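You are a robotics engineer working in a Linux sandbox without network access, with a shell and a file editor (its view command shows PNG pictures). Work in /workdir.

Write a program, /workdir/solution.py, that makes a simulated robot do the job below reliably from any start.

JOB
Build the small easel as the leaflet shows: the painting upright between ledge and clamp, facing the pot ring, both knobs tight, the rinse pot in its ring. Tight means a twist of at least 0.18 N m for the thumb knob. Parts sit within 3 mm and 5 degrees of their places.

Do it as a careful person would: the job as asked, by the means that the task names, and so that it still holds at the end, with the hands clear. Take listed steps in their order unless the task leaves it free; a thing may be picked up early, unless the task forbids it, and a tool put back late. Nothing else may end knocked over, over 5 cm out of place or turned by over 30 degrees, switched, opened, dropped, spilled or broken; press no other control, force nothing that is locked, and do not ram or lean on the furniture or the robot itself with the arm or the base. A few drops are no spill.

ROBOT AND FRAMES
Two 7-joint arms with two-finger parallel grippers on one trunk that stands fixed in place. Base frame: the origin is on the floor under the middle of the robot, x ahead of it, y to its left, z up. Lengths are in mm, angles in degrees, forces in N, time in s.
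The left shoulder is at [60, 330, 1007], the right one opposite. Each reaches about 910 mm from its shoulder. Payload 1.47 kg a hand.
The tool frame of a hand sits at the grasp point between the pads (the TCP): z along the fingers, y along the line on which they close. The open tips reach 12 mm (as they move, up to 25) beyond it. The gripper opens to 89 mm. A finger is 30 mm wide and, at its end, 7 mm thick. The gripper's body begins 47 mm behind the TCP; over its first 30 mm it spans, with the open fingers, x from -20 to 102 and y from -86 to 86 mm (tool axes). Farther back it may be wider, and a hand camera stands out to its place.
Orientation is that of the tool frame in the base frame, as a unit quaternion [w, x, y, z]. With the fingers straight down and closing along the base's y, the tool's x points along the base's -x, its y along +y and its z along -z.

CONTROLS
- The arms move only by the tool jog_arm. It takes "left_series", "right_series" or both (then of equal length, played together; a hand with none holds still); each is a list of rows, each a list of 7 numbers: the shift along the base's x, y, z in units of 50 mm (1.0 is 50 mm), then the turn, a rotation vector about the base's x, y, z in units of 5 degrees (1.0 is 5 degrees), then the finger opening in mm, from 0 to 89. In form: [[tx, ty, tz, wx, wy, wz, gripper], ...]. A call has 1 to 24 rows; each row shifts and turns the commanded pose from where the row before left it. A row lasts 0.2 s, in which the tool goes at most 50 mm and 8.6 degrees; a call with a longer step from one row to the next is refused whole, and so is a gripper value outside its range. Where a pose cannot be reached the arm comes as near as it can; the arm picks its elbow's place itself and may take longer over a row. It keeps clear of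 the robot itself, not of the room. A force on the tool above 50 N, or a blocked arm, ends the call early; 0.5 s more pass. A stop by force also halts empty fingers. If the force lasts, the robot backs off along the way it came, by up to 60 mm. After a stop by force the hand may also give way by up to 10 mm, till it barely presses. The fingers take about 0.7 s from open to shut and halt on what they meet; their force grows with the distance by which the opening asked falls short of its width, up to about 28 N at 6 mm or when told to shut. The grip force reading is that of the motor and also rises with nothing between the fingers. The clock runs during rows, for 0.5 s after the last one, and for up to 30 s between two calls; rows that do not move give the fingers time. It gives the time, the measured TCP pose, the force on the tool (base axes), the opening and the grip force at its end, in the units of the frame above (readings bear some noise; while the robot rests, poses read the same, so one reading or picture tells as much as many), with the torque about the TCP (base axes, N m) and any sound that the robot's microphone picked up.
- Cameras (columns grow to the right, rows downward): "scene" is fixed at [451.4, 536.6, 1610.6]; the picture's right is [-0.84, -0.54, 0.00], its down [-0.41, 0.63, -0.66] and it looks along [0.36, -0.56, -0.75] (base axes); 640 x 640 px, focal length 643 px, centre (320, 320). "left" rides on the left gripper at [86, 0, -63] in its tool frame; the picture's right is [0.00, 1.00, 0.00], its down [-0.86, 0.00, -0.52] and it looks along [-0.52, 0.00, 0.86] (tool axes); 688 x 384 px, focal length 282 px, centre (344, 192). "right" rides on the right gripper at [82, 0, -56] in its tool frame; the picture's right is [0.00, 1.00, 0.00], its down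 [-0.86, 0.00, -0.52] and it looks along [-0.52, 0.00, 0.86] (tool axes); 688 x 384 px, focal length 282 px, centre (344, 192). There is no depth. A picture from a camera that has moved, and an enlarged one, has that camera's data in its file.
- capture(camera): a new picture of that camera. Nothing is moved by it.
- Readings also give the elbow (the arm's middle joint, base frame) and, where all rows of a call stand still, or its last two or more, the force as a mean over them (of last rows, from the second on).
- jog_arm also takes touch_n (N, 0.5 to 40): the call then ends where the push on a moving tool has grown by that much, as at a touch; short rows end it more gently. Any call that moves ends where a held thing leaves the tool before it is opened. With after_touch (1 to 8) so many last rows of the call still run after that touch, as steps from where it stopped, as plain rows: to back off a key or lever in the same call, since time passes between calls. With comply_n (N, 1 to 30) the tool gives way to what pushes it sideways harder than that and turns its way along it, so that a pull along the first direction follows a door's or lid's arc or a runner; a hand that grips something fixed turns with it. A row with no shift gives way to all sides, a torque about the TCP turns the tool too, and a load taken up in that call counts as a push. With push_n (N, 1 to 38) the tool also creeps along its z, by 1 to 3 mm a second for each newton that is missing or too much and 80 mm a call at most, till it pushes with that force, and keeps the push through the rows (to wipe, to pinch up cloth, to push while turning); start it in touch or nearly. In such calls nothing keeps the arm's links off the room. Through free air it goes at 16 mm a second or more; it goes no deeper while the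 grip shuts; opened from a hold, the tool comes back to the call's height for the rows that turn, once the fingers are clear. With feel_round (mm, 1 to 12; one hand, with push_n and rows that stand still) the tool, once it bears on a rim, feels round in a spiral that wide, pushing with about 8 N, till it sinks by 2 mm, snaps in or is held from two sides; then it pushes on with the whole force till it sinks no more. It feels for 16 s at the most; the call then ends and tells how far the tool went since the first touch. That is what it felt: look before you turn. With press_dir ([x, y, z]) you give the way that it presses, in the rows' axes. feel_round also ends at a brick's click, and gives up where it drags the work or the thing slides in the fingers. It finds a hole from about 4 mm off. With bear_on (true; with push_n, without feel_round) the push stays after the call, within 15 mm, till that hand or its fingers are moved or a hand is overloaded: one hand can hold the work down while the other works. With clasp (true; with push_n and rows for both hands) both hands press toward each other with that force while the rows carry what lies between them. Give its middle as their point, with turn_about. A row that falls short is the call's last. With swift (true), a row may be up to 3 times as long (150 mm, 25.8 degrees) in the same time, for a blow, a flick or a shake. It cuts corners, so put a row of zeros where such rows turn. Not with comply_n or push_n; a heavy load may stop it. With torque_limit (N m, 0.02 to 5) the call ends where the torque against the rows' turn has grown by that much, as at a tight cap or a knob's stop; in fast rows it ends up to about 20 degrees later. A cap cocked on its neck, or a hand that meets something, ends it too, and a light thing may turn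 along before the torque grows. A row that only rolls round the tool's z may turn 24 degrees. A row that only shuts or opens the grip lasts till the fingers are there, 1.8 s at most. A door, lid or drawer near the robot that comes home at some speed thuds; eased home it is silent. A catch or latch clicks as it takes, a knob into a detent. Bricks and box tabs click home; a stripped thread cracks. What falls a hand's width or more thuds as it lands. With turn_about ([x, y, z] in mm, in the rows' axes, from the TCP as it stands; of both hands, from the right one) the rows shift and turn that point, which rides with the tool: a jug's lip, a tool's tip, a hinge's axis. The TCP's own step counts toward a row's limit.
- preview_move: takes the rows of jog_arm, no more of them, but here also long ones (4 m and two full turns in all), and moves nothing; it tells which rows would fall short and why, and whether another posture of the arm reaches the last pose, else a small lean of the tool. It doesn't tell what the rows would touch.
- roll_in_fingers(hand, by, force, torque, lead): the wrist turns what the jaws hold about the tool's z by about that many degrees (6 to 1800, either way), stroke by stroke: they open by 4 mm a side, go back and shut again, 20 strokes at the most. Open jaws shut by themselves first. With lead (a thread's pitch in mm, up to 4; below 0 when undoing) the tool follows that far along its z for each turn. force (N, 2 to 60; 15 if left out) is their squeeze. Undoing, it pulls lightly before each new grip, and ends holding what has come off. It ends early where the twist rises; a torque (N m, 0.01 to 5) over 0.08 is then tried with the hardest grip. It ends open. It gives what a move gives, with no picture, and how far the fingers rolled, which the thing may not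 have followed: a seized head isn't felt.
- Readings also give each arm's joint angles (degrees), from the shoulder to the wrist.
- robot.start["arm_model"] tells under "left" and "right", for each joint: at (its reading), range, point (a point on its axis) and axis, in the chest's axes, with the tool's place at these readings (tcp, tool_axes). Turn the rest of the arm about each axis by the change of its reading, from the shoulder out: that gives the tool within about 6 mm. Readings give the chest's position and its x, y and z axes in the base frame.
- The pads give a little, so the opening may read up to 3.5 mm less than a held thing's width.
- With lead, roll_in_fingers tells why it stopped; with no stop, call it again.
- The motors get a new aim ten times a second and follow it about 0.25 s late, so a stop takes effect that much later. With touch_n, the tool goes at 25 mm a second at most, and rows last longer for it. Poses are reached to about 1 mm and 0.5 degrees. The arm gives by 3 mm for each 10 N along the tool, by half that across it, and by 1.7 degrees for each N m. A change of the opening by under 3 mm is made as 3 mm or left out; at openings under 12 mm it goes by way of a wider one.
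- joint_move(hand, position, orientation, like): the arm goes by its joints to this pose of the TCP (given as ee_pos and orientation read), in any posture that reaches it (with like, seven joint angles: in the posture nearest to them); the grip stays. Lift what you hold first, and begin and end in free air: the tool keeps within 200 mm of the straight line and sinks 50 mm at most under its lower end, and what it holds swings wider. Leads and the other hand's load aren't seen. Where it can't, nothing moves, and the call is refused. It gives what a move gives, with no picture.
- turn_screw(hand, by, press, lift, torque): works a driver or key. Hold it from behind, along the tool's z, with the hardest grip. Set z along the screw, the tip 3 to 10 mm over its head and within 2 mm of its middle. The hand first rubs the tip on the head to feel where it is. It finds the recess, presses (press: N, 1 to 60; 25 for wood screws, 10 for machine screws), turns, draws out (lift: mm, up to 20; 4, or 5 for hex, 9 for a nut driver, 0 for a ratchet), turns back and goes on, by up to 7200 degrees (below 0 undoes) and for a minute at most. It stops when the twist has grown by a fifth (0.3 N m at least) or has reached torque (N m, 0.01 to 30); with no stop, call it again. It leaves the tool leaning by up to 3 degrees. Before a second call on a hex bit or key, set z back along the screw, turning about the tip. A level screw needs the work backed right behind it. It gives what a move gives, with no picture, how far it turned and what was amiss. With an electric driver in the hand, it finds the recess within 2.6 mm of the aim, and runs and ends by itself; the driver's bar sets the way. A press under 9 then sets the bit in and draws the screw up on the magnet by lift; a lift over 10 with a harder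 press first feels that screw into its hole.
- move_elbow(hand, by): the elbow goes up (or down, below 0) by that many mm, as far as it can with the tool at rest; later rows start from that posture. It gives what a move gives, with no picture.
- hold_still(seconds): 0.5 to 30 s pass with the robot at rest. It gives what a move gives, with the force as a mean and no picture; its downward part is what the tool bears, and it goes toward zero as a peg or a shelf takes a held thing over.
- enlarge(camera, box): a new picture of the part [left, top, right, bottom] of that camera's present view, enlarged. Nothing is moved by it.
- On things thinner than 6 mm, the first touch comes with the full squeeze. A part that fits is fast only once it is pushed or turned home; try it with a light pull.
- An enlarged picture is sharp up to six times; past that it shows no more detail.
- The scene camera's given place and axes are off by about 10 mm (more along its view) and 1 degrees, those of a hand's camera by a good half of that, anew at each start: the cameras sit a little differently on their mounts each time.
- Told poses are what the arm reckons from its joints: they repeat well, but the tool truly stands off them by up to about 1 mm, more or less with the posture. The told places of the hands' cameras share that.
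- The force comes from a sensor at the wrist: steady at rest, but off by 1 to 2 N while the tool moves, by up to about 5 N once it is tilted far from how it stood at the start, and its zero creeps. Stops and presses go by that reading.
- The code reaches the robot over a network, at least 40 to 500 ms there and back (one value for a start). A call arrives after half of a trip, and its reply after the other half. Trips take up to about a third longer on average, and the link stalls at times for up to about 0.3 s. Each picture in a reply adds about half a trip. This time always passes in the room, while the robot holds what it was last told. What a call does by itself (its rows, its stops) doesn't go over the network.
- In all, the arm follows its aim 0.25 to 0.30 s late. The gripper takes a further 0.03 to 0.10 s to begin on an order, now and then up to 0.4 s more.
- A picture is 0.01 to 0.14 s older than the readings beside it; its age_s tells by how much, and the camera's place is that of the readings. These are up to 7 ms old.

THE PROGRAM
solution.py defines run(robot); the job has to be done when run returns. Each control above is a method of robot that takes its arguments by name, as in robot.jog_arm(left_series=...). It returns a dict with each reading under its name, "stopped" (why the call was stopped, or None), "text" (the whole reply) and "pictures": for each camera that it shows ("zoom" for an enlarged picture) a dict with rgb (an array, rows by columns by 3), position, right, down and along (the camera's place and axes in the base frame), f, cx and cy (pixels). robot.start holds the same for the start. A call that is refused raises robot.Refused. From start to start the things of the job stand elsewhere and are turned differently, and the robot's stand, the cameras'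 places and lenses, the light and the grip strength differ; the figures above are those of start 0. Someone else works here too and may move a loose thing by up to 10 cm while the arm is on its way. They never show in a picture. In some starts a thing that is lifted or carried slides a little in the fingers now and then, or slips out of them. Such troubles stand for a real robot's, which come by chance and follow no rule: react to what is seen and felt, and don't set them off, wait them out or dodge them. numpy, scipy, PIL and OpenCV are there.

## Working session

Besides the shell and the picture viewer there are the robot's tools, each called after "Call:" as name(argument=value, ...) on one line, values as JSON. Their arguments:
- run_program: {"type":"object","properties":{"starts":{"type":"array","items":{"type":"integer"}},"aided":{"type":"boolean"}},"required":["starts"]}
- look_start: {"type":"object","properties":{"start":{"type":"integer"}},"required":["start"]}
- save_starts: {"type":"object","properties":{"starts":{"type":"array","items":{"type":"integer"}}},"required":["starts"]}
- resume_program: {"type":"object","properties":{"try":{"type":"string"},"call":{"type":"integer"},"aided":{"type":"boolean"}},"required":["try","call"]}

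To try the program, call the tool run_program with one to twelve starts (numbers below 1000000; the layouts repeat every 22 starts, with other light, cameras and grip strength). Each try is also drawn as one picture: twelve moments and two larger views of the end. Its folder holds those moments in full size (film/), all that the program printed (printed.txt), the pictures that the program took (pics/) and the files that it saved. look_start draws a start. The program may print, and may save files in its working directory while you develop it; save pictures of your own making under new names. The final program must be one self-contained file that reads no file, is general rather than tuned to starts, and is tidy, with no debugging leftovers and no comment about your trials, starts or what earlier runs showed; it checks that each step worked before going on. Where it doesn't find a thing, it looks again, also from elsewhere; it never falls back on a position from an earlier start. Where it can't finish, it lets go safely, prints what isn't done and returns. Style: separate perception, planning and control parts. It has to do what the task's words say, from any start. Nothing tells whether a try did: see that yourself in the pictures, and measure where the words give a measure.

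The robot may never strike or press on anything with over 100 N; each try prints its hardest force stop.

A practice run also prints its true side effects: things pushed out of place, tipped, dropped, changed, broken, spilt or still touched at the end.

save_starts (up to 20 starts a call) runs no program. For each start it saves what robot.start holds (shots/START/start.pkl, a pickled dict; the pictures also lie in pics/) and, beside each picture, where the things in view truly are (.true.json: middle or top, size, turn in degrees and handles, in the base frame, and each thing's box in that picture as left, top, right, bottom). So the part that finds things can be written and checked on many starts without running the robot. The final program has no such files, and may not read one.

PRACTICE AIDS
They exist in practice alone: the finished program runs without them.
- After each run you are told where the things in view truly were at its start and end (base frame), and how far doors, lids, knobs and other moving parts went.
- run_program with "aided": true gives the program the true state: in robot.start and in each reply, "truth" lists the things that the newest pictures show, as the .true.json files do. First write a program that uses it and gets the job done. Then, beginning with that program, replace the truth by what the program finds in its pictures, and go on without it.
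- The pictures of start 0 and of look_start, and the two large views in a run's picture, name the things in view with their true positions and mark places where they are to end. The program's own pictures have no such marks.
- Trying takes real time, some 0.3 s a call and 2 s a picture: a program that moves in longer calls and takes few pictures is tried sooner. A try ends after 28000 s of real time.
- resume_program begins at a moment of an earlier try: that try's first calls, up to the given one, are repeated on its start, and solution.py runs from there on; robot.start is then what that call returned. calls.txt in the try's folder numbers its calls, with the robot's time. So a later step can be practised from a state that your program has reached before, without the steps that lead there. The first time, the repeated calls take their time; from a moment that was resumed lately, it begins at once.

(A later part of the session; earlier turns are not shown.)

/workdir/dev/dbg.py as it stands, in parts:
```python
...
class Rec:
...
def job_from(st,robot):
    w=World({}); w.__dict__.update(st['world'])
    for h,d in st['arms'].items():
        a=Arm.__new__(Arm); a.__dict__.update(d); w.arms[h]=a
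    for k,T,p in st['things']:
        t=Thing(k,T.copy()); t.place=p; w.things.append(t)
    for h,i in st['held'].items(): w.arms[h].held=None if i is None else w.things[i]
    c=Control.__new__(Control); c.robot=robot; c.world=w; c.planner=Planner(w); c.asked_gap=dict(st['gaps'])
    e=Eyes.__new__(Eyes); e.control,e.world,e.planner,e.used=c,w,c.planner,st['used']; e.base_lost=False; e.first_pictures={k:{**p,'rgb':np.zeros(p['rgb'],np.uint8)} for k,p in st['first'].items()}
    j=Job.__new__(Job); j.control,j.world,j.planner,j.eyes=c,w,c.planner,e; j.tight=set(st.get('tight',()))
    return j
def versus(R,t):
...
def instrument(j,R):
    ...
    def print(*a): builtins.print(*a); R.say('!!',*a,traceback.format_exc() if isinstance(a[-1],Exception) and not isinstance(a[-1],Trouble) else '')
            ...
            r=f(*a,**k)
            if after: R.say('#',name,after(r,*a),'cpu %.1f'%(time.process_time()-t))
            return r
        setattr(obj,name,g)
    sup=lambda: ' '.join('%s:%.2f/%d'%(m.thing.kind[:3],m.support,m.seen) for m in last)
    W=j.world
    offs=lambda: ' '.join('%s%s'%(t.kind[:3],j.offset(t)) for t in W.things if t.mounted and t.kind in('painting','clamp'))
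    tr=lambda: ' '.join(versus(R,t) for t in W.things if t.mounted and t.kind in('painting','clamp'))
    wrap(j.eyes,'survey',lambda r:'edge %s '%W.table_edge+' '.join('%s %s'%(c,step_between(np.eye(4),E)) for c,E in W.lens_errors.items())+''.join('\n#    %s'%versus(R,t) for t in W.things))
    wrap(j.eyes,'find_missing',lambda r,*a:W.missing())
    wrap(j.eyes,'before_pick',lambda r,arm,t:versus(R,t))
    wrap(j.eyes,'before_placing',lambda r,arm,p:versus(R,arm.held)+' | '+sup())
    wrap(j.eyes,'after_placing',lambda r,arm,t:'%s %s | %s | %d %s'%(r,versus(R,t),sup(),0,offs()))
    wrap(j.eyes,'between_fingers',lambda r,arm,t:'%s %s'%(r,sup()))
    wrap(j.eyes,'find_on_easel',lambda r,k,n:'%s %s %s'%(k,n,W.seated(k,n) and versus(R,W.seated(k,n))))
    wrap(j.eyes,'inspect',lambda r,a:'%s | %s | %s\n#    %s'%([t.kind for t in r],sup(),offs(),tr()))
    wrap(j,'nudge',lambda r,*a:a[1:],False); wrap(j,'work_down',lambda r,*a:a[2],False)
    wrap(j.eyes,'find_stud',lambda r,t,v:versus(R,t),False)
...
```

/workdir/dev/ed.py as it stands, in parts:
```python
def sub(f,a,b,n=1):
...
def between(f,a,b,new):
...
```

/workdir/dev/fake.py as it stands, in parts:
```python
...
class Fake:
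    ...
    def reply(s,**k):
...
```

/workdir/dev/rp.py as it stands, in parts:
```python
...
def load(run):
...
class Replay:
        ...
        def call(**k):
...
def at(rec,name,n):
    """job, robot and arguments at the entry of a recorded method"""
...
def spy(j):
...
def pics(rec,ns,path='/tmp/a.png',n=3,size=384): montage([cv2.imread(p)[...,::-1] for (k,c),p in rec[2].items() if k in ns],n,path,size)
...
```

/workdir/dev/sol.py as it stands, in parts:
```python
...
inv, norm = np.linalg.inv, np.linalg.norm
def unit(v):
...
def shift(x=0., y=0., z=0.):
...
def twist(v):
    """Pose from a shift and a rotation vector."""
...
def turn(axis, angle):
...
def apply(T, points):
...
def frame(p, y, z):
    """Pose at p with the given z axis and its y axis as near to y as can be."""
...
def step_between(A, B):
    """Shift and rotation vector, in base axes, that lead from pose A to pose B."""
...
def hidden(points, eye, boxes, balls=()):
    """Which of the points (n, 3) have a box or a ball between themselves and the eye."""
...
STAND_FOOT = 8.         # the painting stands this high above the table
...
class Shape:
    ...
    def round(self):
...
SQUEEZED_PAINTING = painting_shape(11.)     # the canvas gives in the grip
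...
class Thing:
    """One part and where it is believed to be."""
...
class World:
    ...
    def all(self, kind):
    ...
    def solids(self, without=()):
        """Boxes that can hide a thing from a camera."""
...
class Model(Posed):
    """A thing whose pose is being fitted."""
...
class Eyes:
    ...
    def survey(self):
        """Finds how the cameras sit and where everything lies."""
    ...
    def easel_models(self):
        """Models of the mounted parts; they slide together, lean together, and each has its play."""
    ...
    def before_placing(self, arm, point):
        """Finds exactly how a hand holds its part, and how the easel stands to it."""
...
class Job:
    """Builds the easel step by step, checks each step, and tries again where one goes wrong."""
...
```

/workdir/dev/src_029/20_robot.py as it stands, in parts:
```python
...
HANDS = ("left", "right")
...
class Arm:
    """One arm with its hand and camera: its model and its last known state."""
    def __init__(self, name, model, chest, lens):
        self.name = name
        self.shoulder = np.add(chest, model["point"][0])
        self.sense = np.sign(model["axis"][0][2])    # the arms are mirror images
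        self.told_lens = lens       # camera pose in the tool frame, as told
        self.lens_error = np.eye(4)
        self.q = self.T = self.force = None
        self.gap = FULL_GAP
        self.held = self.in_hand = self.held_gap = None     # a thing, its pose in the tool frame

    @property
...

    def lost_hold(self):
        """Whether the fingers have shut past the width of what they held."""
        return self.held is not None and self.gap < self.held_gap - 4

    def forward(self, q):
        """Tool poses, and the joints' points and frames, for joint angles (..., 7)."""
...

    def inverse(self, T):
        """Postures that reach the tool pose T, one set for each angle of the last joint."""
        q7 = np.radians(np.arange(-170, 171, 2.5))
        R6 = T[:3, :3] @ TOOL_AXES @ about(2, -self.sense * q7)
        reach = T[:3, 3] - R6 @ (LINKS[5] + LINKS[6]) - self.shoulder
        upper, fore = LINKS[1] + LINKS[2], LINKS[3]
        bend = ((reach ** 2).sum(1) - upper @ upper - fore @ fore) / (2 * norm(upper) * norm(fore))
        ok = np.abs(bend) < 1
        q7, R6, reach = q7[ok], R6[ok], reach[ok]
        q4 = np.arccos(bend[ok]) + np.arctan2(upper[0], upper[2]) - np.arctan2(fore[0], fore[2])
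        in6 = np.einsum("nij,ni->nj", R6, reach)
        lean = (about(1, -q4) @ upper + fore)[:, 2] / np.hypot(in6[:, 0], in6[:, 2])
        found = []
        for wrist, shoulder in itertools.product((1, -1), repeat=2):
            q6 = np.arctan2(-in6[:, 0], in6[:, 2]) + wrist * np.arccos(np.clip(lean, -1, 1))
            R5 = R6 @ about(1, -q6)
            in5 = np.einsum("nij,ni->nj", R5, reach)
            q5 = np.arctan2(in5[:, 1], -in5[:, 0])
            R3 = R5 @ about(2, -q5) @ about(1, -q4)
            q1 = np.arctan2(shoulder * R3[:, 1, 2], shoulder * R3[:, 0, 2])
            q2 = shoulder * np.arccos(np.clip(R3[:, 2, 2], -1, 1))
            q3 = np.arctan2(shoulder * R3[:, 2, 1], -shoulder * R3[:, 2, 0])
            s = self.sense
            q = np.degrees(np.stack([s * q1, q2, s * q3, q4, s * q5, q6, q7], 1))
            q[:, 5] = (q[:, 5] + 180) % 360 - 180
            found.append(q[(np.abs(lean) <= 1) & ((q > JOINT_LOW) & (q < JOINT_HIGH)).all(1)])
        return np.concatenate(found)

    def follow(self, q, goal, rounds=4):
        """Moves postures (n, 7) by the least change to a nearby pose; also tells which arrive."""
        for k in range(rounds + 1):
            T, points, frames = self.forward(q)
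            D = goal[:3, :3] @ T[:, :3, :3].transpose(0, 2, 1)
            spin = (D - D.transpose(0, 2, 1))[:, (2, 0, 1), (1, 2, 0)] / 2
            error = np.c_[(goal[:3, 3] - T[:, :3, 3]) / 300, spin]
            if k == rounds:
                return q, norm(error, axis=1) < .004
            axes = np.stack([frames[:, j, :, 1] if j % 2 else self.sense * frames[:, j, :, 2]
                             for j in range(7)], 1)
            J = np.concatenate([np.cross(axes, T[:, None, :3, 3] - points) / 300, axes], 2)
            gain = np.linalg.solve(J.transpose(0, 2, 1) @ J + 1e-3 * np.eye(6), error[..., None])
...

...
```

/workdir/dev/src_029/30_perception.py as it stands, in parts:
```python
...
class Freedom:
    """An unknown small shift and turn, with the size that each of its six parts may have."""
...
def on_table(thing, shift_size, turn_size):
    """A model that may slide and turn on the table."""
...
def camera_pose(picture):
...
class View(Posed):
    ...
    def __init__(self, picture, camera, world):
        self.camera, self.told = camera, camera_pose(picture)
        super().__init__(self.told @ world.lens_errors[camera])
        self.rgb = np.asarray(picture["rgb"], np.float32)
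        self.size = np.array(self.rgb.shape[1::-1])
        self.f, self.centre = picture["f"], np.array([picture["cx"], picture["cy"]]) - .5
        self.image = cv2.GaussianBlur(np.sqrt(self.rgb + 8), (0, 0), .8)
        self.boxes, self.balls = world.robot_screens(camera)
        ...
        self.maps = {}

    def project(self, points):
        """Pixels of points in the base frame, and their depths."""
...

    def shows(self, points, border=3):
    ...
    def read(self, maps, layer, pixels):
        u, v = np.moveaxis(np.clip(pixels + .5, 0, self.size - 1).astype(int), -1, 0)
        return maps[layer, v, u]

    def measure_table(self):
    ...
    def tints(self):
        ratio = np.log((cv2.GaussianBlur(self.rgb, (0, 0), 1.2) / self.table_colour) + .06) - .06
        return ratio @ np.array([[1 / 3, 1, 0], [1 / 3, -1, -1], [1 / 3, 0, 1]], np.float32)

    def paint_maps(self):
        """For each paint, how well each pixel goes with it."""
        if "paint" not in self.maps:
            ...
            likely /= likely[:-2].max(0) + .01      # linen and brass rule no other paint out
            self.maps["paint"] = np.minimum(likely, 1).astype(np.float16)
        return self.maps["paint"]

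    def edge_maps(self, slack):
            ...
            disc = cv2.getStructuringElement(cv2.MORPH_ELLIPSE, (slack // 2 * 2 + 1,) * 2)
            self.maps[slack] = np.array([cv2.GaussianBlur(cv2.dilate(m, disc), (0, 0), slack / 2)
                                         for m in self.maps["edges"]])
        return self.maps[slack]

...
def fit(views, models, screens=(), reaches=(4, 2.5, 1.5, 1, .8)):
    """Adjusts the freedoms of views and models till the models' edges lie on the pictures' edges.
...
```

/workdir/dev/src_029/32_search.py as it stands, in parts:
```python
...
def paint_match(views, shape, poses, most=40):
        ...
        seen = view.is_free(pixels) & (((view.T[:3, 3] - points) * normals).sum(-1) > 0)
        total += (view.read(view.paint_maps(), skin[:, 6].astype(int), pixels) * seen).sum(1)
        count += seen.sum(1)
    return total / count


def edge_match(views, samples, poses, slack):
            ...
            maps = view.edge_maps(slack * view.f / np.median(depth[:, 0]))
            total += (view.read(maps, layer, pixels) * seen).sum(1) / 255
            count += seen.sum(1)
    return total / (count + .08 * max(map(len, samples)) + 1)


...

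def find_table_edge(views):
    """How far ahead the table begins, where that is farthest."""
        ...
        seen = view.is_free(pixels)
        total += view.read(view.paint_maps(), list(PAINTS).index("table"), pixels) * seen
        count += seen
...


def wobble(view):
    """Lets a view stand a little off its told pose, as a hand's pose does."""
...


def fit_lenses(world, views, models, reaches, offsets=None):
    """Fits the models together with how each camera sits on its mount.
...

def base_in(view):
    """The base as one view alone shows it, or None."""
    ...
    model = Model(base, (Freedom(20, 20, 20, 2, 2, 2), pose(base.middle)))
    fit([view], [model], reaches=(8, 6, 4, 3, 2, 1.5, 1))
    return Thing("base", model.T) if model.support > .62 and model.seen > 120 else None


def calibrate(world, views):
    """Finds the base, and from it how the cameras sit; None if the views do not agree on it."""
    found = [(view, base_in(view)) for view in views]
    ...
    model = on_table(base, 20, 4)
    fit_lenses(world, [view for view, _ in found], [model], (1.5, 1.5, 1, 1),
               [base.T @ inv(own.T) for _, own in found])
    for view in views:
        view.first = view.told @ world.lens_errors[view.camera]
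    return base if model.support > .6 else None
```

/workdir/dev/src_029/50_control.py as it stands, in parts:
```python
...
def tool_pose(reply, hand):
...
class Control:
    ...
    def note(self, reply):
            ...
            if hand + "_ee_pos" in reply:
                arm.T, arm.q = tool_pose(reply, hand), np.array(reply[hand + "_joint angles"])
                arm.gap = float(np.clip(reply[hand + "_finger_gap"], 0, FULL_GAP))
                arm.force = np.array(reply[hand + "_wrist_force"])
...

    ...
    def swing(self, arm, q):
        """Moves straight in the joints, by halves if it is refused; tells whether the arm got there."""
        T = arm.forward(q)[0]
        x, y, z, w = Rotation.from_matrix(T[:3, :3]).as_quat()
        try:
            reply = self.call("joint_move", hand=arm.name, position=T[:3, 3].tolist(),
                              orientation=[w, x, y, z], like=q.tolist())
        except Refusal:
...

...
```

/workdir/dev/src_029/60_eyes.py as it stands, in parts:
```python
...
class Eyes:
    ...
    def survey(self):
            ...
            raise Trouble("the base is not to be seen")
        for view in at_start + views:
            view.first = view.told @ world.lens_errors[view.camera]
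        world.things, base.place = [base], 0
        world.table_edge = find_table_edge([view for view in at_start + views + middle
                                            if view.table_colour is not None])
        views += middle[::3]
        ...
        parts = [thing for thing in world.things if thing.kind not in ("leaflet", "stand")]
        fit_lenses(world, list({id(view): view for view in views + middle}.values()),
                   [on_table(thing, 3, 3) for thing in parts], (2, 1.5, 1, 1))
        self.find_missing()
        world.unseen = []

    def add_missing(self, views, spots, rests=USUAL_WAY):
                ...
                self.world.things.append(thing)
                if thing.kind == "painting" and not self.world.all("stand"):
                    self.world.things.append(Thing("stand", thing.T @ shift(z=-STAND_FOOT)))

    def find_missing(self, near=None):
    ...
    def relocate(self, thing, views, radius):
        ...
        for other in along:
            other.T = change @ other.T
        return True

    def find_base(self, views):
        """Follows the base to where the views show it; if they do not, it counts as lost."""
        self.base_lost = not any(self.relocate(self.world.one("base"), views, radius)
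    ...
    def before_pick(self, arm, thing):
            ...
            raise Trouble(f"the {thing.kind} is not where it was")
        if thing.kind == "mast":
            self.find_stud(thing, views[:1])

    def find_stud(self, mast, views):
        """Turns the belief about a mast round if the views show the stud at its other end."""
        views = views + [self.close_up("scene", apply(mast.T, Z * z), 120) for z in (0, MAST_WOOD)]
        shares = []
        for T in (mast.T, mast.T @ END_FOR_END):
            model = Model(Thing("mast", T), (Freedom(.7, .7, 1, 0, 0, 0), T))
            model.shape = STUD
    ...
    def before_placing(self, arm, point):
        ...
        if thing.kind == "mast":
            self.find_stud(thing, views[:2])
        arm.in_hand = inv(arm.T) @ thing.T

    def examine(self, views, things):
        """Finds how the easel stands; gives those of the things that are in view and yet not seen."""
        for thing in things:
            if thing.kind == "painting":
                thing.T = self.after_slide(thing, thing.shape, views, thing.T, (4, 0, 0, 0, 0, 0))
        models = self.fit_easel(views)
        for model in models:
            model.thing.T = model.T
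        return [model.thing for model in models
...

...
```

```bash
cd /workdir/dev; export OMP_NUM_THREADS=1 OPENBLAS_NUM_THREADS=1; cat > /tmp/e.py <<'E'
from ed import *
# ---- robot model
sub('20_robot.py','''        self.lens_error = np.eye(4)
        self.q = self.T = self.force = None
''','''        self.lens_error = np.eye(4)
        self.joint_errors = np.zeros(7)     # how far the joints truly stand off their readings
        self.told = None            # the joint angles and the tool pose as last read
        self.q = self.T = self.force = None
''')
sub('20_robot.py','''    def lost_hold(self):''','''    def drift(self, readings):
        """The move that takes the hand from its told pose to its true one at these joint readings."""
        told, true = self.forward(np.array([readings, readings + self.joint_errors]))[0]
        return true @ inv(told)

    def stand_at(self, readings, told_pose):
        self.told = readings, told_pose
        self.q, self.T = readings + self.joint_errors, self.drift(readings) @ told_pose

    def lost_hold(self):''')
sub('20_robot.py','''    def inverse(self, T):''','''    def joint_axes(self, frames):
        """The joints' axes (..., 7, 3) from their frames."""
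        return np.where(np.arange(7)[:, None] % 2, frames[..., 1], self.sense * frames[..., 2])

    def inverse(self, T):''')
sub('20_robot.py','''            axes = np.stack([frames[:, j, :, 1] if j % 2 else self.sense * frames[:, j, :, 2]
                             for j in range(7)], 1)
''','''            axes = self.joint_axes(frames)
''')
# ---- control
sub('50_control.py','''                arm.T, arm.q = tool_pose(reply, hand), np.array(reply[hand + "_joint angles"])
''','''                arm.stand_at(np.array(reply[hand + "_joint angles"]), tool_pose(reply, hand))
''')
sub('50_control.py','''        T = arm.forward(q)[0]
        x, y, z, w''','''        readings = q - arm.joint_errors
        T = arm.forward(readings)[0]
        x, y, z, w''')
sub('50_control.py','like=q.tolist())','like=readings.tolist())')
# ---- views
sub('30_perception.py','''        self.camera, self.told = camera, camera_pose(picture)
        super().__init__(self.told @ world.lens_errors[camera])
''','''        super().__init__(None)
        self.camera, self.told = camera, camera_pose(picture)
        self.arm = world.arms.get(camera)
        self.readings = self.arm.told[0] if self.arm else None
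        self.settle(world)
''')
sub('30_perception.py','''    def project(self, points):''','''    def settle(self, world):
        """Sets the view where the present calibration puts its camera."""
        drift = self.arm.drift(self.readings) if self.arm else np.eye(4)
        self.first, self.links = drift @ self.told @ world.lens_errors[self.camera], []

    def project(self, points):''')
between('32_search.py','def wobble(view):','def base_in(view):','''def fit_robot(world, views, models, reaches, offsets=None):
    """Fits the models together with how each camera sits on its mount and how far each joint is off.

    `offsets` are first guesses of how far off each view is, as moves in the base frame.
    """
    lenses = {camera: Freedom(10, 10, 20, 1.2, 1.2, 1.2) for camera in world.lens_errors}
    joints = {hand: [Freedom(0, 0, 0, 0, 0, .12) for _ in range(7)] for hand in HANDS}
    for camera, lens in lenses.items():
        lens.x = step_between(np.eye(4), world.lens_errors[camera])
    for hand, arm in world.arms.items():
        for joint, error in zip(joints[hand], arm.joint_errors):
            joint.x[5] = error
    for view, offset in zip(views, offsets or [np.eye(4)] * len(views)):
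        wobble = Freedom(*np.repeat((.3, .03) if view.arm else (.06, .006), 3))
        wobble.x = step_between(np.eye(4), inv(view.T) @ offset @ view.T)
        view.links = [(lenses[view.camera], view.told), (wobble, view.T)]
        view.first = view.told
        if view.arm:
            _, points, frames = view.arm.forward(view.readings)
            hinges = map(frame, points, frames[:, :, 0], view.arm.joint_axes(frames))
            view.links += list(zip(joints[view.camera], hinges))[::-1]
    fit(views, models, reaches=reaches)
    world.lens_errors = {camera: twist(lens.x) for camera, lens in lenses.items()}
    for hand, arm in world.arms.items():
        arm.lens_error = world.lens_errors[hand]
        arm.joint_errors = np.array([joint.x[5] for joint in joints[hand]])
        arm.stand_at(*arm.told)
    for view in views:
        view.settle(world)
    for model in models:
        model.thing.T = model.T


''')
sub('32_search.py','fit_lenses(world, [view for','fit_robot(world, [view for')
sub('32_search.py','''               [base.T @ inv(own.T) for _, own in found])
    for view in views:
        view.first = view.told @ world.lens_errors[view.camera]
''','''              [base.T @ inv(own.T) for _, own in found])
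''')
sub('32_search.py','and from it how the cameras sit;','and from it how the cameras and joints sit;')
sub('60_eyes.py','''        for view in at_start + views:
            view.first = view.told @ world.lens_errors[view.camera]
''','''        every = at_start + views + middle
        for view in every:
            view.settle(world)
''')
sub('60_eyes.py','''find_table_edge([view for view in at_start + views + middle
                                            if view.table_colour is not None])''','''find_table_edge([view for view in every if view.table_colour is not None])''')
sub('60_eyes.py','''        fit_lenses(world, list({id(view): view for view in views + middle}.values()),
                   [on_table(thing, 3, 3) for thing in parts], (2, 1.5, 1, 1))
''','''        fit_robot(world, every, [on_table(thing, 3, 3) for thing in parts], (4, 3, 2, 1.5, 1, 1))
''')
# ---- painting's face
sub('32_search.py','''def find_table_edge(views):''','''def faces_wrong_way(views, painting, screens):
    """Whether the views show the painting's strong colours on its back, and its bare side in front."""
    votes = 0
    for view in views:
        eye = view.T[:3, 3]
        side = np.sign(apply(inv(painting.T), eye)[1])
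        points = apply(painting.T, [(x, side * 8.5, z) for x in range(-78, 79, 6) for z in range(42, 121, 6)])
        seen = (view.shows(points) & (unit(eye - points) @ painting.T[:3, 1] * side > .15)
                & ~hidden(points, eye, view.boxes + screens, view.balls))
        if seen.sum() > 30:
            colours = view.read(view.rgb[None], 0, view.project(points[seen])[0])
            red, _, blue = (colours / view.table_colour + .03).T
            votes += side * seen.sum() * np.clip(np.median(np.log(red / blue)) - 1.1, -1, 1)
    return votes > 0


def find_table_edge(views):''')
sub('60_eyes.py','''                if thing.kind == "painting" and not self.world.all("stand"):
                    self.world.things.append(Thing("stand", thing.T @ shift(z=-STAND_FOOT)))
''','''                if thing.kind == "painting":
                    self.find_front(thing, views)
                    if not self.world.all("stand"):
                        self.world.things.append(Thing("stand", thing.T @ shift(z=-STAND_FOOT)))
''')
sub('60_eyes.py','''        if thing.kind == "mast":
            self.find_stud(thing, views[:1])

''','''        if thing.kind == "mast":
            self.find_stud(thing, views[:1])

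    def find_front(self, painting, views):
        """Turns the belief about the painting round if the views show its picture on the other side."""
        if faces_wrong_way(views, painting, self.world.solids(without=[painting])):
            painting.T = painting.T @ turn(Z, 180)

''')
sub('60_eyes.py','''            other.T = change @ other.T
        return True
''','''            other.T = change @ other.T
        if thing.kind == "painting":
            self.find_front(thing, views)
        return True
''')
sub('60_eyes.py','''            self.find_stud(thing, views[:2])
''','''            self.find_stud(thing, views[:2])
        if thing.kind == "painting":
            self.find_front(thing, views)
''')
sub('dbg.py',"a=Arm.__new__(Arm); a.__dict__.update(d); w.arms[h]=a","a=Arm.__new__(Arm); a.joint_errors=np.zeros(7); a.told=(d['q'],d['T']); a.__dict__.update(d); w.arms[h]=a")
sub('dbg.py',"+''.join('\\n#    %s'%versus(R,t) for t in W.things))","+' dq '+' '.join(str(a.joint_errors.round(2).tolist()) for a in W.arms.values())+''.join('\\n#    %s'%versus(R,t) for t in W.things))")
E
PYTHONPATH=. python3 /tmp/e.py && ./build.sh dbg.py; cat fake.py f2.py | head -150
```

```text
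2725 ../solution.py
# kinematic stand-in for the robot, for offline checks of plans
from off import *
class Fake:
    class Refused(Exception): pass
    def __init__(s,n):
        s.start=pickle.load(open(f'/workdir/shots/{n}/start.pkl','rb')); s.w=world_of(n); s.t=0; s.n=0
        s.gap={h:89. for h in HANDS}; s.start['truth']=truth(n); s.width={h:0 for h in HANDS}
    def reply(s,**k):
        r=dict(stopped=None,text='',time=s.t,pictures=s.start['pictures'],truth=s.start['truth']); s.n+=1
        for h,a in s.w.arms.items():
            T=a.forward(a.q)[0]; x,y,z,w=Rotation.from_matrix(T[:3,:3]).as_quat()
            r.update({h+'_ee_pos':T[:3,3],h+'_orientation':[w,x,y,z],h+'_joint angles':a.q.copy(),h+'_finger_gap':max(s.gap[h],s.width[h]),h+'_wrist_force':[0,0,0],h+'_ft_torque':[0,0,0]})
        r.update(k); return r
    def joint_move(s,hand,position,orientation,like):
        a=s.w.arms[hand]; s.t+=1.2+np.abs(a.q-like).max()/70; a.q=np.array(like); return s.reply()
    def jog_arm(s,left_series=None,right_series=None,**k):
        for h,rows in(('left',left_series),('right',right_series)):
            a=s.w.arms[h]
            for r in rows or []:
                T=a.forward(a.q)[0]; G=pose(T[:3,3]+np.array(r[:3])*50,twist(np.r_[0,0,0,np.array(r[3:6])*5])[:3,:3]@T[:3,:3])
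                q,ok=a.follow(a.q[None],G); a.q=q[0]; s.gap[h]=r[6]; s.t+=max(.2,norm(r[:3])*2 if 'touch_n' in k else 0)
                if not ok[0]: print('jog falls short',h,a.q)
        s.t+=.6; return s.reply()
    def capture(s,camera): return s.reply()
    def hold_still(s,seconds): s.t+=seconds; return s.reply()
# job logic on the kinematic fake, vision stubbed
import sys; from fake import *
import traceback,os
class Eyes0:
    def __init__(s,c,n): s.world=c.world; s.n=n
    def survey(s):
        s.world.things=world_of(s.n).things+[Thing('leaflet',shift(865,200,740)@turn(Z,-90))]; s.world.unseen=[]; s.world.one('base').place=0
    base_lost=False
    def inspect(s,t): return []
    def __getattr__(s,k): return lambda *a,**kw: True
def main(n):
    f=Fake(n); f.roll_in_fingers=lambda **k: f.reply(stopped='twist',**{'fingers rolled':2200}); j=Job(f); j.feel_for_stud=lambda arm,seat: j.lower(arm,seat)<5; j.work_down=lambda *a:None; j.start_thread=lambda *a:True; j.eyes=Eyes0(j.control,n); out=[]
    co=j.control.close_on; rel=j.control.release
    def close_on(arm,thing,grasp): f.width[arm.name]=grasp.width; return co(arm,thing,grasp)
    def release(arm,gap): f.width[arm.name]=0; return rel(arm,gap)
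    j.control.close_on=close_on; j.control.release=release
    pk=j.pick
    def pick(m):
        out.append('%s%s%s:%s%.0f'%(m.thing.kind[:3],'>' if m.seat.on_table else '','^%.0f'%np.degrees(np.arccos(unit(m.pick.poses[-1][:3,3]-m.pick.poses[-3][:3,3])[2])) if m.hook else '',m.arm.name[0],m.cost)+(str(m.seat.T[:2,3].round()) if m.seat.on_table and m.thing.kind!='base' else '')); return pk(m)
    rl=j.planner.relay
    def relay(thing,seat,*lim):
        t=time.time(); m=rl(thing,seat,*lim); out.append('[relay %s %.0fs]'%(thing.kind,time.time()-t))
        if not m and not lim:
            P=j.planner; print('NO RELAY',n,thing.kind,thing.middle,j.world.one('base').T[:2,3],yaw_of(j.world.one('base').T[:,0]),{a.name:(len(P.options(a,thing,Seat(thing.T),P.grasps(thing))),len(P.options(a,thing,seat,P.grasps(thing)))) for a in j.world.arms.values()}); raise KeyError
        return m
    j.planner.relay=relay
    wy=j.planner.way
    def way(arm,goal):
        t=time.time(); r=wy(arm,goal)
        if r is None:
            print('NOWAY',n,arm.name,arm.held and arm.held.kind,arm.q,goal,arm.T[:3,3],arm.T[:3,2],arm.forward(goal)[0][:3,3],j.planner.room(arm,np.array([arm.q,goal])),'%.0fs'%(time.time()-t))
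            pickle.dump((j.world,arm.name,goal),open(f'/tmp/noway{n}.pkl','wb'))
        return r
    j.planner.way=way
    lv=j.leave
    def leave(m,number,travel=0):
        if m.thing.kind=='knob': out.append('J7=%.0f'%(m.arm.q[6]*m.arm.sense))
        lv(m,number,travel)
        if 'adj' in os.environ: out.append('adj+' if j.planner.adjusting(m.thing,seat_for(j.world,m.thing.kind,number)) else 'ADJ-')
    j.leave=leave
    nd=j.planner.nudging
    def nudging(*a):
        r=nd(*a); out.append('n:%s%.1f'%(r[0].name[0],r[1].cost) if r else 'NUDGE-'); return r
    j.planner.nudging=nudging
    def all_nudges():
        s=seat_for(j.world,'painting',0)
        for side in(1,-1): j.nudge(s,(side*90,0,60),-side*X,(40,55,70),0,6)
        j.nudge(s,(0,-7,100),Y,(25,40,55),2.5,2.5); j.nudge(seat_for(j.world,'clamp',0),(0,-31.7,20),Y-Z,(0,),3,4); return True
    j.look_over=all_nudges
    j.pick=pick; t=time.time()
    try: j.run()
    except KeyError: pass
    except Exception: print(traceback.format_exc()[-900:])
    print(n,j.world.one('base').T[:2,3],round(yaw_of(j.world.one('base').T[:,0])),*out,'calls',f.n,'sim %.0f real %.0f'%(f.t,time.time()-t),flush=True)
for n in map(int,sys.argv[1:]): main(n)
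```

```bash
cd /workdir/dev; export OMP_NUM_THREADS=1 OPENBLAS_NUM_THREADS=1; cat > /tmp/e.py <<'E'
from ed import *
f='30_perception.py'
sub(f,'self.rgb = np.asarray(picture["rgb"], np.float32)','self.rgb = np.asarray(picture["rgb"])')
sub(f,'np.sqrt(self.rgb + 8)','np.sqrt(self.rgb.astype(np.float32) + 8)')
sub(f,'''        u, v = np.moveaxis(np.clip(pixels + .5, 0, self.size - 1).astype(int), -1, 0)
        return maps[layer, v, u]
''','''        """What a layer of maps, which may be coarser than the picture, holds at the pixels."""
        rows, columns = maps.shape[1:3]
        u = ((pixels[..., 0] + .5) * (columns / self.size[0])).astype(int)
        v = ((pixels[..., 1] + .5) * (rows / self.size[1])).astype(int)
        return maps[layer, np.clip(v, 0, rows - 1), np.clip(u, 0, columns - 1)]
''')
sub(f,'''        ratio = np.log((cv2.GaussianBlur(self.rgb, (0, 0), 1.2) / self.table_colour) + .06) - .06
''','''        smooth = cv2.GaussianBlur(self.rgb.astype(np.float32), (0, 0), 1.2)
        ratio = np.log(smooth / np.float32(self.table_colour) + .06) - .06
''')
sub(f,'how well each pixel goes with it."""','how well (0 to 255) each pixel goes with it."""')
sub(f,'np.minimum(likely, 1).astype(np.float16)','(255 * np.minimum(likely, 1)).round().astype(np.uint8)')
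sub(f,'''            self.maps[slack] = np.array([cv2.GaussianBlur(cv2.dilate(m, disc), (0, 0), slack / 2)
                                         for m in self.maps["edges"]])
''','''            soft = [cv2.GaussianBlur(cv2.dilate(m, disc), (0, 0), slack / 2) for m in self.maps["edges"]]
            self.maps[slack] = np.array([cv2.resize(m, tuple(self.size // (1 + (slack > 2)))) for m in soft])
''')
f='32_search.py'
sub(f,'pixels) * seen).sum(1)\n        count += seen.sum(1)\n    return total / count','pixels) * seen).sum(1) / 255\n        count += seen.sum(1)\n    return total / count')
sub(f,'index("table"), pixels) * seen','index("table"), pixels) * seen / 255')
sub(f,'''    fit([view], [model], reaches=(8, 6, 4, 3, 2, 1.5, 1))
''','''    fit([view], [model], reaches=(8, 6, 4, 3, 2, 1.5, 1))
    view.maps.clear()
''')
E
PYTHONPATH=. python3 /tmp/e.py && ./build.sh dbg.py;  (python3 t49.py 029_start73 029_start68 > /tmp/o1.txt 2>&1 &); python3 t49.py 029_start67 029_start66; sleep 5; cut -c1-170 /tmp/o1.txt
```

```text
2730 ../solution.py
029_start67 cpu 49 mem 100->329 dq [ 0.11  0.15  0.17 -0.19 -0.3   0.27 -0.  ] [-0.02 -0.01 -0.03 -0.   -0.04 -0.    0.  ] []
    bas 1.0/0 lea 1.4/0 cla 1.1/0 led 0.9/0 pai 1.2/0 sta 1.0/0 rai 1.1/0 mas 1.2/0 pot 0.8/3 mas 1.4/0 spa 1.2/1 kno 1.0/10 kno 1.0/8 spa 1.0/0
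029_start66 cpu 50 mem 329->332 dq [ 0.   -0.04 -0.07 -0.   -0.   -0.01 -0.  ] [-0.05 -0.01  0.01 -0.13  0.02 -0.   -0.  ] []
    bas 1.1/0 lea 0.6/0 cla 1.2/0 led 0.8/0 pai 1.4/2 sta 0.6/1 mas 0.9/0 pot 0.9/1 rai 1.2/0 mas 1.2/0 spa 0.8/0 kno 0.8/10 spa 0.8/0 kno 0.8/1
029_start73 cpu 48 mem 100->329 dq [-0.12  0.15  0.01 -0.1   0.03  0.02 -0.  ] [ 0.01 -0.01 -0.03 -0.03 -0.03 -0.01  0.  ] []
    bas 0.6/0 lea 8.8/0 cla 0.7/0 led 0.5/0 pai 0.9/180 sta 0.4/0 rai 0.7/0 mas 0.5/0 pot 0.5/5 mas 0.7/0 spa 0.5/0 kno 0.5/10 spa 0.5/1 kno 0.5/9
029_start68 cpu 50 mem 329->335 dq [ 0.04  0.14  0.06 -0.13  0.03  0.01  0.  ] [ 0.1   0.09 -0.02 -0.02 -0.07 -0.05 -0.01] []
    bas 0.7/0 lea 2.0/0 cla 0.6/0 led 0.7/0 pai 0.7/0 sta 0.9/0 mas 0.6/0 rai 0.7/0 pot 0.7/7 mas 0.6/0 spa 0.6/0 kno 0.5/7 spa 0.8/0 kno 0.6/9
```

```bash
cd /workdir/dev; export OMP_NUM_THREADS=1 OPENBLAS_NUM_THREADS=1; cat > t50.py <<'E'
# before_placing with the old and the new calibration: how far must the observer's view give way?
import rp,sys,os
from rp import *
np.set_printoptions(precision=1)
def calib(run,rec):
    p=f'/tmp/cal_{run}.pkl'
    if not os.path.exists(p) or 'fresh' in os.environ:
        R=Replay(rec,0); j=Job(R)
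        def travel(arm,goal):
            while rec[0][R.n+1][0]=='joint_move': j.control.call('joint_move')
            return True
        j.control.travel=travel; j.eyes.survey(); pickle.dump((j.world.lens_errors,{h:a.joint_errors for h,a in j.world.arms.items()}),open(p,'wb'))
    return pickle.load(open(p,'rb'))
for run in sys.argv[1:]:
    rec=load(run); L,dq=calib(run,rec); tot=[[],[]]
    for n,name,args,st in rec[1]:
        if name!='before_placing': continue
        line=[]
        for new in (0,1):
            j,R,a=at(rec,name,n); W=j.world; arm=a[0]; kind=arm.held.kind
            if new:
                W.lens_errors=L
                for h,x in W.arms.items(): x.lens_error=L[h]; x.joint_errors=dq[h]; x.stand_at(*x.told)
                arm.held.T=arm.T@arm.in_hand
            vs=spy(j); ih=arm.in_hand.copy()
            try: j.eyes.before_placing(arm,a[1])
            except Exception as e: line.append('EXC %s'%e); continue
            # free refit of the observer
            v=vs[1]; v.first=v.told; v.settle(W); T0=v.T; v.links=[(Freedom(3,3,3,.3,.3,.3),T0)]; vs[0].links=[]
            ms=j.eyes.easel_models(); m=Model(arm.held,(Freedom(3,.4,3,.6,1,.6),arm.T)); m.shape=SQUEEZED_PAINTING if kind=='painting' else m.shape
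            fit(vs[:2],ms+[m],W.solids(without=[t for t in W.things if t.mounted]+[arm.held]),(6,4,3,2,1.5,1,1))
            d=apply(inv(v.T),a[1])-apply(inv(T0),a[1]); tot[new].append(norm(d[:2]))
            line.append('%s sup %.2f'%(d,sum(x.support*x.seen for x in ms+[m])/sum(x.seen for x in ms+[m])))
        if 'v' in os.environ: print('  ',n,kind,arm.name[0],*line,sep=' | ')
    print(run,'old mean %.1f max %.1f   new mean %.1f max %.1f'%(np.mean(tot[0]),np.max(tot[0]),np.mean(tot[1]),np.max(tot[1])),flush=True)
E
(python3 t50.py 029_start73 029_start68 029_start65 > /tmp/o1.txt 2>&1 &); v=1 python3 t50.py 029_start67;  python3 t50.py 029_start69 029_start72; sleep 15; cut -c1-170 /tmp/o1.txt
```

```text
   | 58 | mast | l | [ 0.1 -0.7 -0.2] sup 0.88 | [-0.2  0.6  0.2] sup 0.93
   | 87 | mast | r | [-0.2  3.4  1.6] sup 0.97 | [-0.5 -0.1 -0.6] sup 0.98
   | 112 | spacer | l | [ 0.3 -1.1  3.4] sup 0.69 | [0.4 0.2 1.1] sup 0.88
   | 136 | spacer | r | [ 0.2 -3.2 -3.1] sup 0.81 | [-0.3  0.2 -0.7] sup 0.84
   | 140 | spacer | r | [-0.  -3.9 -3.1] sup 0.85 | [-0.1  0.3 -1. ] sup 0.84
   | 147 | spacer | r | [ 0.1 -3.4 -2.6] sup 0.82 | [-0.3  0.  -0.9] sup 0.86
   | 154 | spacer | r | [ 0.1 -2.7 -1.5] sup 0.70 | [-0.5 -0.1 -0.7] sup 0.83
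   | 163 | spacer | r | [-0.1 -3.9 -3.1] sup 0.82 | [-0.1  0.1 -0.9] sup 0.82
   | 193 | spacer | l | [ 1.6 -1.5 -1.5] sup 0.81 | [-0.6  0.4 -0.3] sup 0.92
   | 231 | ledge | l | [-0.2 -0.3 -1.2] sup 0.84 | [-1.   0.6  0.6] sup 0.91
029_start67 old mean 2.5 max 3.9   new mean 0.5 max 1.2
029_start69 old mean 1.8 max 3.0   new mean 0.9 max 1.9
029_start72 old mean 1.0 max 3.2   new mean 0.8 max 2.2
029_start73 old mean 1.1 max 2.0   new mean 0.8 max 1.5
029_start68 old mean 1.1 max 1.8   new mean 0.9 max 1.4
```

```bash
cd /workdir/runs/029_start67; sed -n '/== mount ledge/,$p' log.txt | cut -c1-230 | head -60; cd /workdir/dev; python3 - <<'E'
from rp import *
rec=load('029_start67'); pics(rec,range(232,262),'/tmp/a.png',3,384)
E
```

```text
== mount ledge 0 call 204 t=363
# next_move left [757.2 143.2 750.2] cost 2.5 table True hook None toolz [0.26, 0.04, -0.96] -> [0.26, 0.03, -0.97] cpu 2.1
  205 joint l [ 50.  20.  12.  85. -57.  56. -52.] dq1 t=368 p [506.0, -189.5, 1114.3] F [-0.2, 0.4, -0.7] g 42.0  
  206 joint l [19. 33. -4. 64. -6. 44. 30.] dq2 t=370 p [799.6, 123.6, 1110.5] F [-0.3, 0.3, 0.0] g 42.0  
  207 joint l [19. 48. -4. 74. -6. 44. 30.] dq2 t=372 p [752.0, 141.8, 822.8] F [-0.8, 0.1, -1.2] g 42.0  
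  208 jog_a l (1, [0.0, 0.0, 0.0, 0.0, 0.0, 0.0, 74.0])   t=373 p [751.7, 142.0, 822.9] F [-0.2, 0.1, -0.1] g 74.1  
  209 capture left
  210 capture scene
# before_pick ledge [759.  142.7 749.6] cpu 0.9
  211 jog_a l (4, [1.5, -0.2, -55.3, -0.1, -0.0, -0.1, 74.0]) touch_n=8   t=377 p [753.0, 142.4, 767.9] F [0.1, 0.0, 0.1] g 74.1  
  212 capture left
# between_fingers True led:1.00/78 cpu 0.0
  213 jog_a l (1, [0.0, 0.0, 0.0, 0.0, 0.0, 0.0, 0.0])   t=379 p [753.1, 142.4, 768.4] F [-0.2, 0.1, 0.0] g 51.9  
  214 jog_a l (6, [0.1, -0.6, 54.2, -0.1, 0.1, -0.1, 0.0])   t=381 p [752.2, 141.6, 821.5] F [-0.2, 0.0, -1.1] g 51.9  
  215 joint l [ 21.  46.  -0.  78. -10.  43.  35.] dq0 t=383 p [727.5, 100.8, 823.5] F [-0.3, 0.0, -1.0] g 51.9  
  216 jog_a l (3, [-1.3, -1.6, -24.7, -0.1, -0.1, 0.1, 0.0])   t=385 p [725.3, 97.8, 798.8] F [-0.1, -0.1, -1.0] g 51.9  
  217 jog_a l (2, [0.9, 1.4, -38.0, -0.2, -0.1, 0.1, 0.0]) touch_n=6.0   t=388 p [726.0, 98.9, 768.2] F [-0.4, 0.0, 0.5] g 51.9 STOP stopped in row 2 (left hand): the force on the tool changed by as much as was asked; the commande
# lower height -0.6 lateral [-0.1 -0.4] cpu 0.0
  218 jog_a l (1, [0.0, 0.0, 0.0, 0.0, 0.0, 0.0, 74.0])   t=389 p [726.0, 98.8, 768.2] F [-0.1, 0.1, 0.6] g 74.4  
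  219 jog_a l (5, [0.0, 0.0, 55.0, 0.0, 0.0, 0.0, 74.0])   t=391 p [725.8, 98.7, 823.3] F [-0.2, 0.0, -0.2] g 74.4  
== mount ledge 0 call 219 t=391
# next_move left [732.  100.  750.5] cost 5.4 table False hook None toolz [0.38, 0.05, -0.92] -> [0.42, 0.05, -0.91] cpu 0.3
  220 joint r [-29.  44.  21.  75.  63. 104. -72.] dq1 t=394 p [630.7, -238.6, 1045.4] F [1.0, -0.2, -1.2] g 49.2  
  221 joint l [ 21.  38.  -0.  87. -10.  42.  35.] dq0 t=395 p [698.7, 107.5, 851.4] F [-0.2, 0.3, 0.0] g 74.4  
  222 joint l [  27.   31.   -3.  107.  -24.   25. -128.] dq1 t=399 p [644.2, 87.9, 822.9] F [-0.5, -0.2, -0.3] g 74.4  
  223 jog_a l (1, [0.0, 0.0, 0.0, 0.0, 0.0, 0.0, 74.0])   t=400 p [644.1, 88.1, 822.6] F [-0.5, -0.1, 0.0] g 74.4  
  224 capture left
  225 capture scene
# before_pick ledge [729.8 101.8 750. ] cpu 0.9
  226 jog_a l (4, [-2.2, 2.4, -55.6, -0.1, -0.2, -0.1, 74.0]) touch_n=8   t=405 p [641.7, 91.1, 767.2] F [-0.3, 0.3, 0.0] g 74.4  
  227 capture left
# between_fingers True led:0.95/137 cpu 0.0
  228 jog_a l (1, [0.0, 0.0, 0.0, 0.0, 0.0, 0.0, 0.0])   t=407 p [641.7, 90.7, 767.8] F [-1.0, 1.2, 3.6] g 51.9  
  229 jog_a l (6, [0.1, -0.1, 54.2, 0.1, -0.2, 0.1, 0.0])   t=409 p [641.7, 91.3, 821.7] F [-0.1, 0.2, -1.3] g 51.9  
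  230 joint l [  24.   15.    3.   86.  -15.   61. -141.] dq1 t=411 p [641.8, 91.9, 1081.5] F [-0.3, 0.2, -1.3] g 51.9  
  231 joint l [ 50.  15.   3.  88. -24.  65. -88.] dq2 t=413 p [491.9, -101.0, 1064.4] F [0.0, -0.2, -1.1] g 51.9  
  232 capture left
  233 enlarge right
  234 enlarge scene
# before_placing ledge [ 569.5  -61.  1050.2] | bas:0.62/407 mas:0.71/288 mas:0.83/254 spa:0.69/134 spa:0.70/159 led:0.78/335 cpu 0.8
  235 jog_a l (1, [0.2, 1.6, -0.8, -0.6, 0.5, 0.4, 0.0])   t=415 p [491.9, -99.5, 1063.2] F [-0.5, 0.0, -1.2] g 51.9  
  236 jog_a l (3, [1.7, -2.5, -15.3, 0.1, -0.1, 0.1, 0.0])   t=417 p [493.6, -101.9, 1048.6] F [-0.8, 0.3, -1.0] g 51.9  
  237 jog_a l (11, [21.4, -35.0, -211.8, 0.1, 0.3, -0.0, 0.0]) touch_n=6.0   t=420 p [498.5, -110.4, 1000.8] F [0.1, -0.6, -0.6] g 51.9 STOP stopped in row 3 (left hand): the force on the tool changed by as much as was asked; the 
# lower height 160.1 lateral [ 0.2 -0.9] cpu 0.0
  238 jog_a l (1, [-0.2, 0.8, 1.1, -0.2, 0.8, 0.0, 0.0])   t=421 p [498.3, -109.0, 1003.7] F [0.1, -0.8, 1.2] g 51.9  
  239 jog_a l (9, [16.7, -27.9, -166.9, -0.1, -0.5, 0.2, 0.0]) touch_n=12   t=425 p [507.7, -118.2, 938.7] F [-0.3, 0.1, 3.0] g 51.9 STOP stopped in row 5 (left hand): the force on the tool changed by as much as was asked; the com
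# lower height 93.8 lateral [2.8 2.2] cpu 0.0
  240 jog_a l (4, [-3.0, -3.3, -6.4, 1.5, -4.3, -0.3, 0.0])   t=426 p [505.4, -122.1, 935.4] F [1.2, -0.8, 8.8] g 52.5  
  241 jog_a l (6, [9.4, -15.9, -103.1, 0.3, -0.4, 0.2, 0.0]) touch_n=12   t=428 p [509.4, -122.1, 935.1] F [-1.6, 1.9, 4.9] g 52.5 STOP stopped in row 1 (left hand): the force on the tool changed by as much as was asked; the comma
# lower height 94.0 lateral [ 3.3 -3.7] cpu 0.0
  242 jog_a l (4, [-4.2, 3.0, 6.3, -2.1, 4.1, -0.7, 0.0])   t=429 p [504.9, -120.1, 938.6] F [1.7, -0.3, 1.6] g 51.9  
  243 jog_a l (5, [10.5, -15.6, -97.3, -0.8, 0.5, -0.4, 0.0]) touch_n=12   t=431 p [505.3, -121.0, 939.0] F [0.2, 0.3, 1.2] g 51.6 STOP stopped in row 1 (left hand): the force on the tool changed by as much as was asked; the comma
# lower height 91.8 lateral [-0.8 -0.1] cpu 0.0
  244 jog_a l (6, [-0.4, -1.8, -13.2, 3.8, -7.7, 1.1, 0.0])   t=433 p [505.4, -124.1, 933.5] F [1.5, -0.7, 9.7] g 53.1  
  245 jog_a l (6, [9.5, -14.9, -105.7, 1.0, -0.1, 0.6, 0.0]) touch_n=12   t=434 p [507.1, -124.0, 934.1] F [0.8, 2.6, 4.0] g 52.8 STOP stopped in row 1 (left hand): the force on the tool changed by as much as was asked; the comman
# lower height 97.3 lateral [ 0.9 -4.3] cpu 0.0
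  246 jog_a l (8, [-1.6, 6.7, 15.0, -4.5, 9.4, -1.9, 0.0])   t=436 p [505.5, -118.7, 947.2] F [-0.8, 0.1, -1.1] g 51.9  
  247 jog_a l (6, [10.4, -15.7, -101.5, -0.4, 1.5, 0.1, 0.0]) touch_n=12   t=438 p [506.6, -120.6, 936.4] F [-0.6, -0.8, -1.4] g 51.9 STOP stopped in row 2 (left hand): the force on the tool changed by as much as was asked; the co
# lower height 85.9 lateral [-0.  -1.8] cpu 0.0
# work_down 160.13397263261294 cpu 0.0
```

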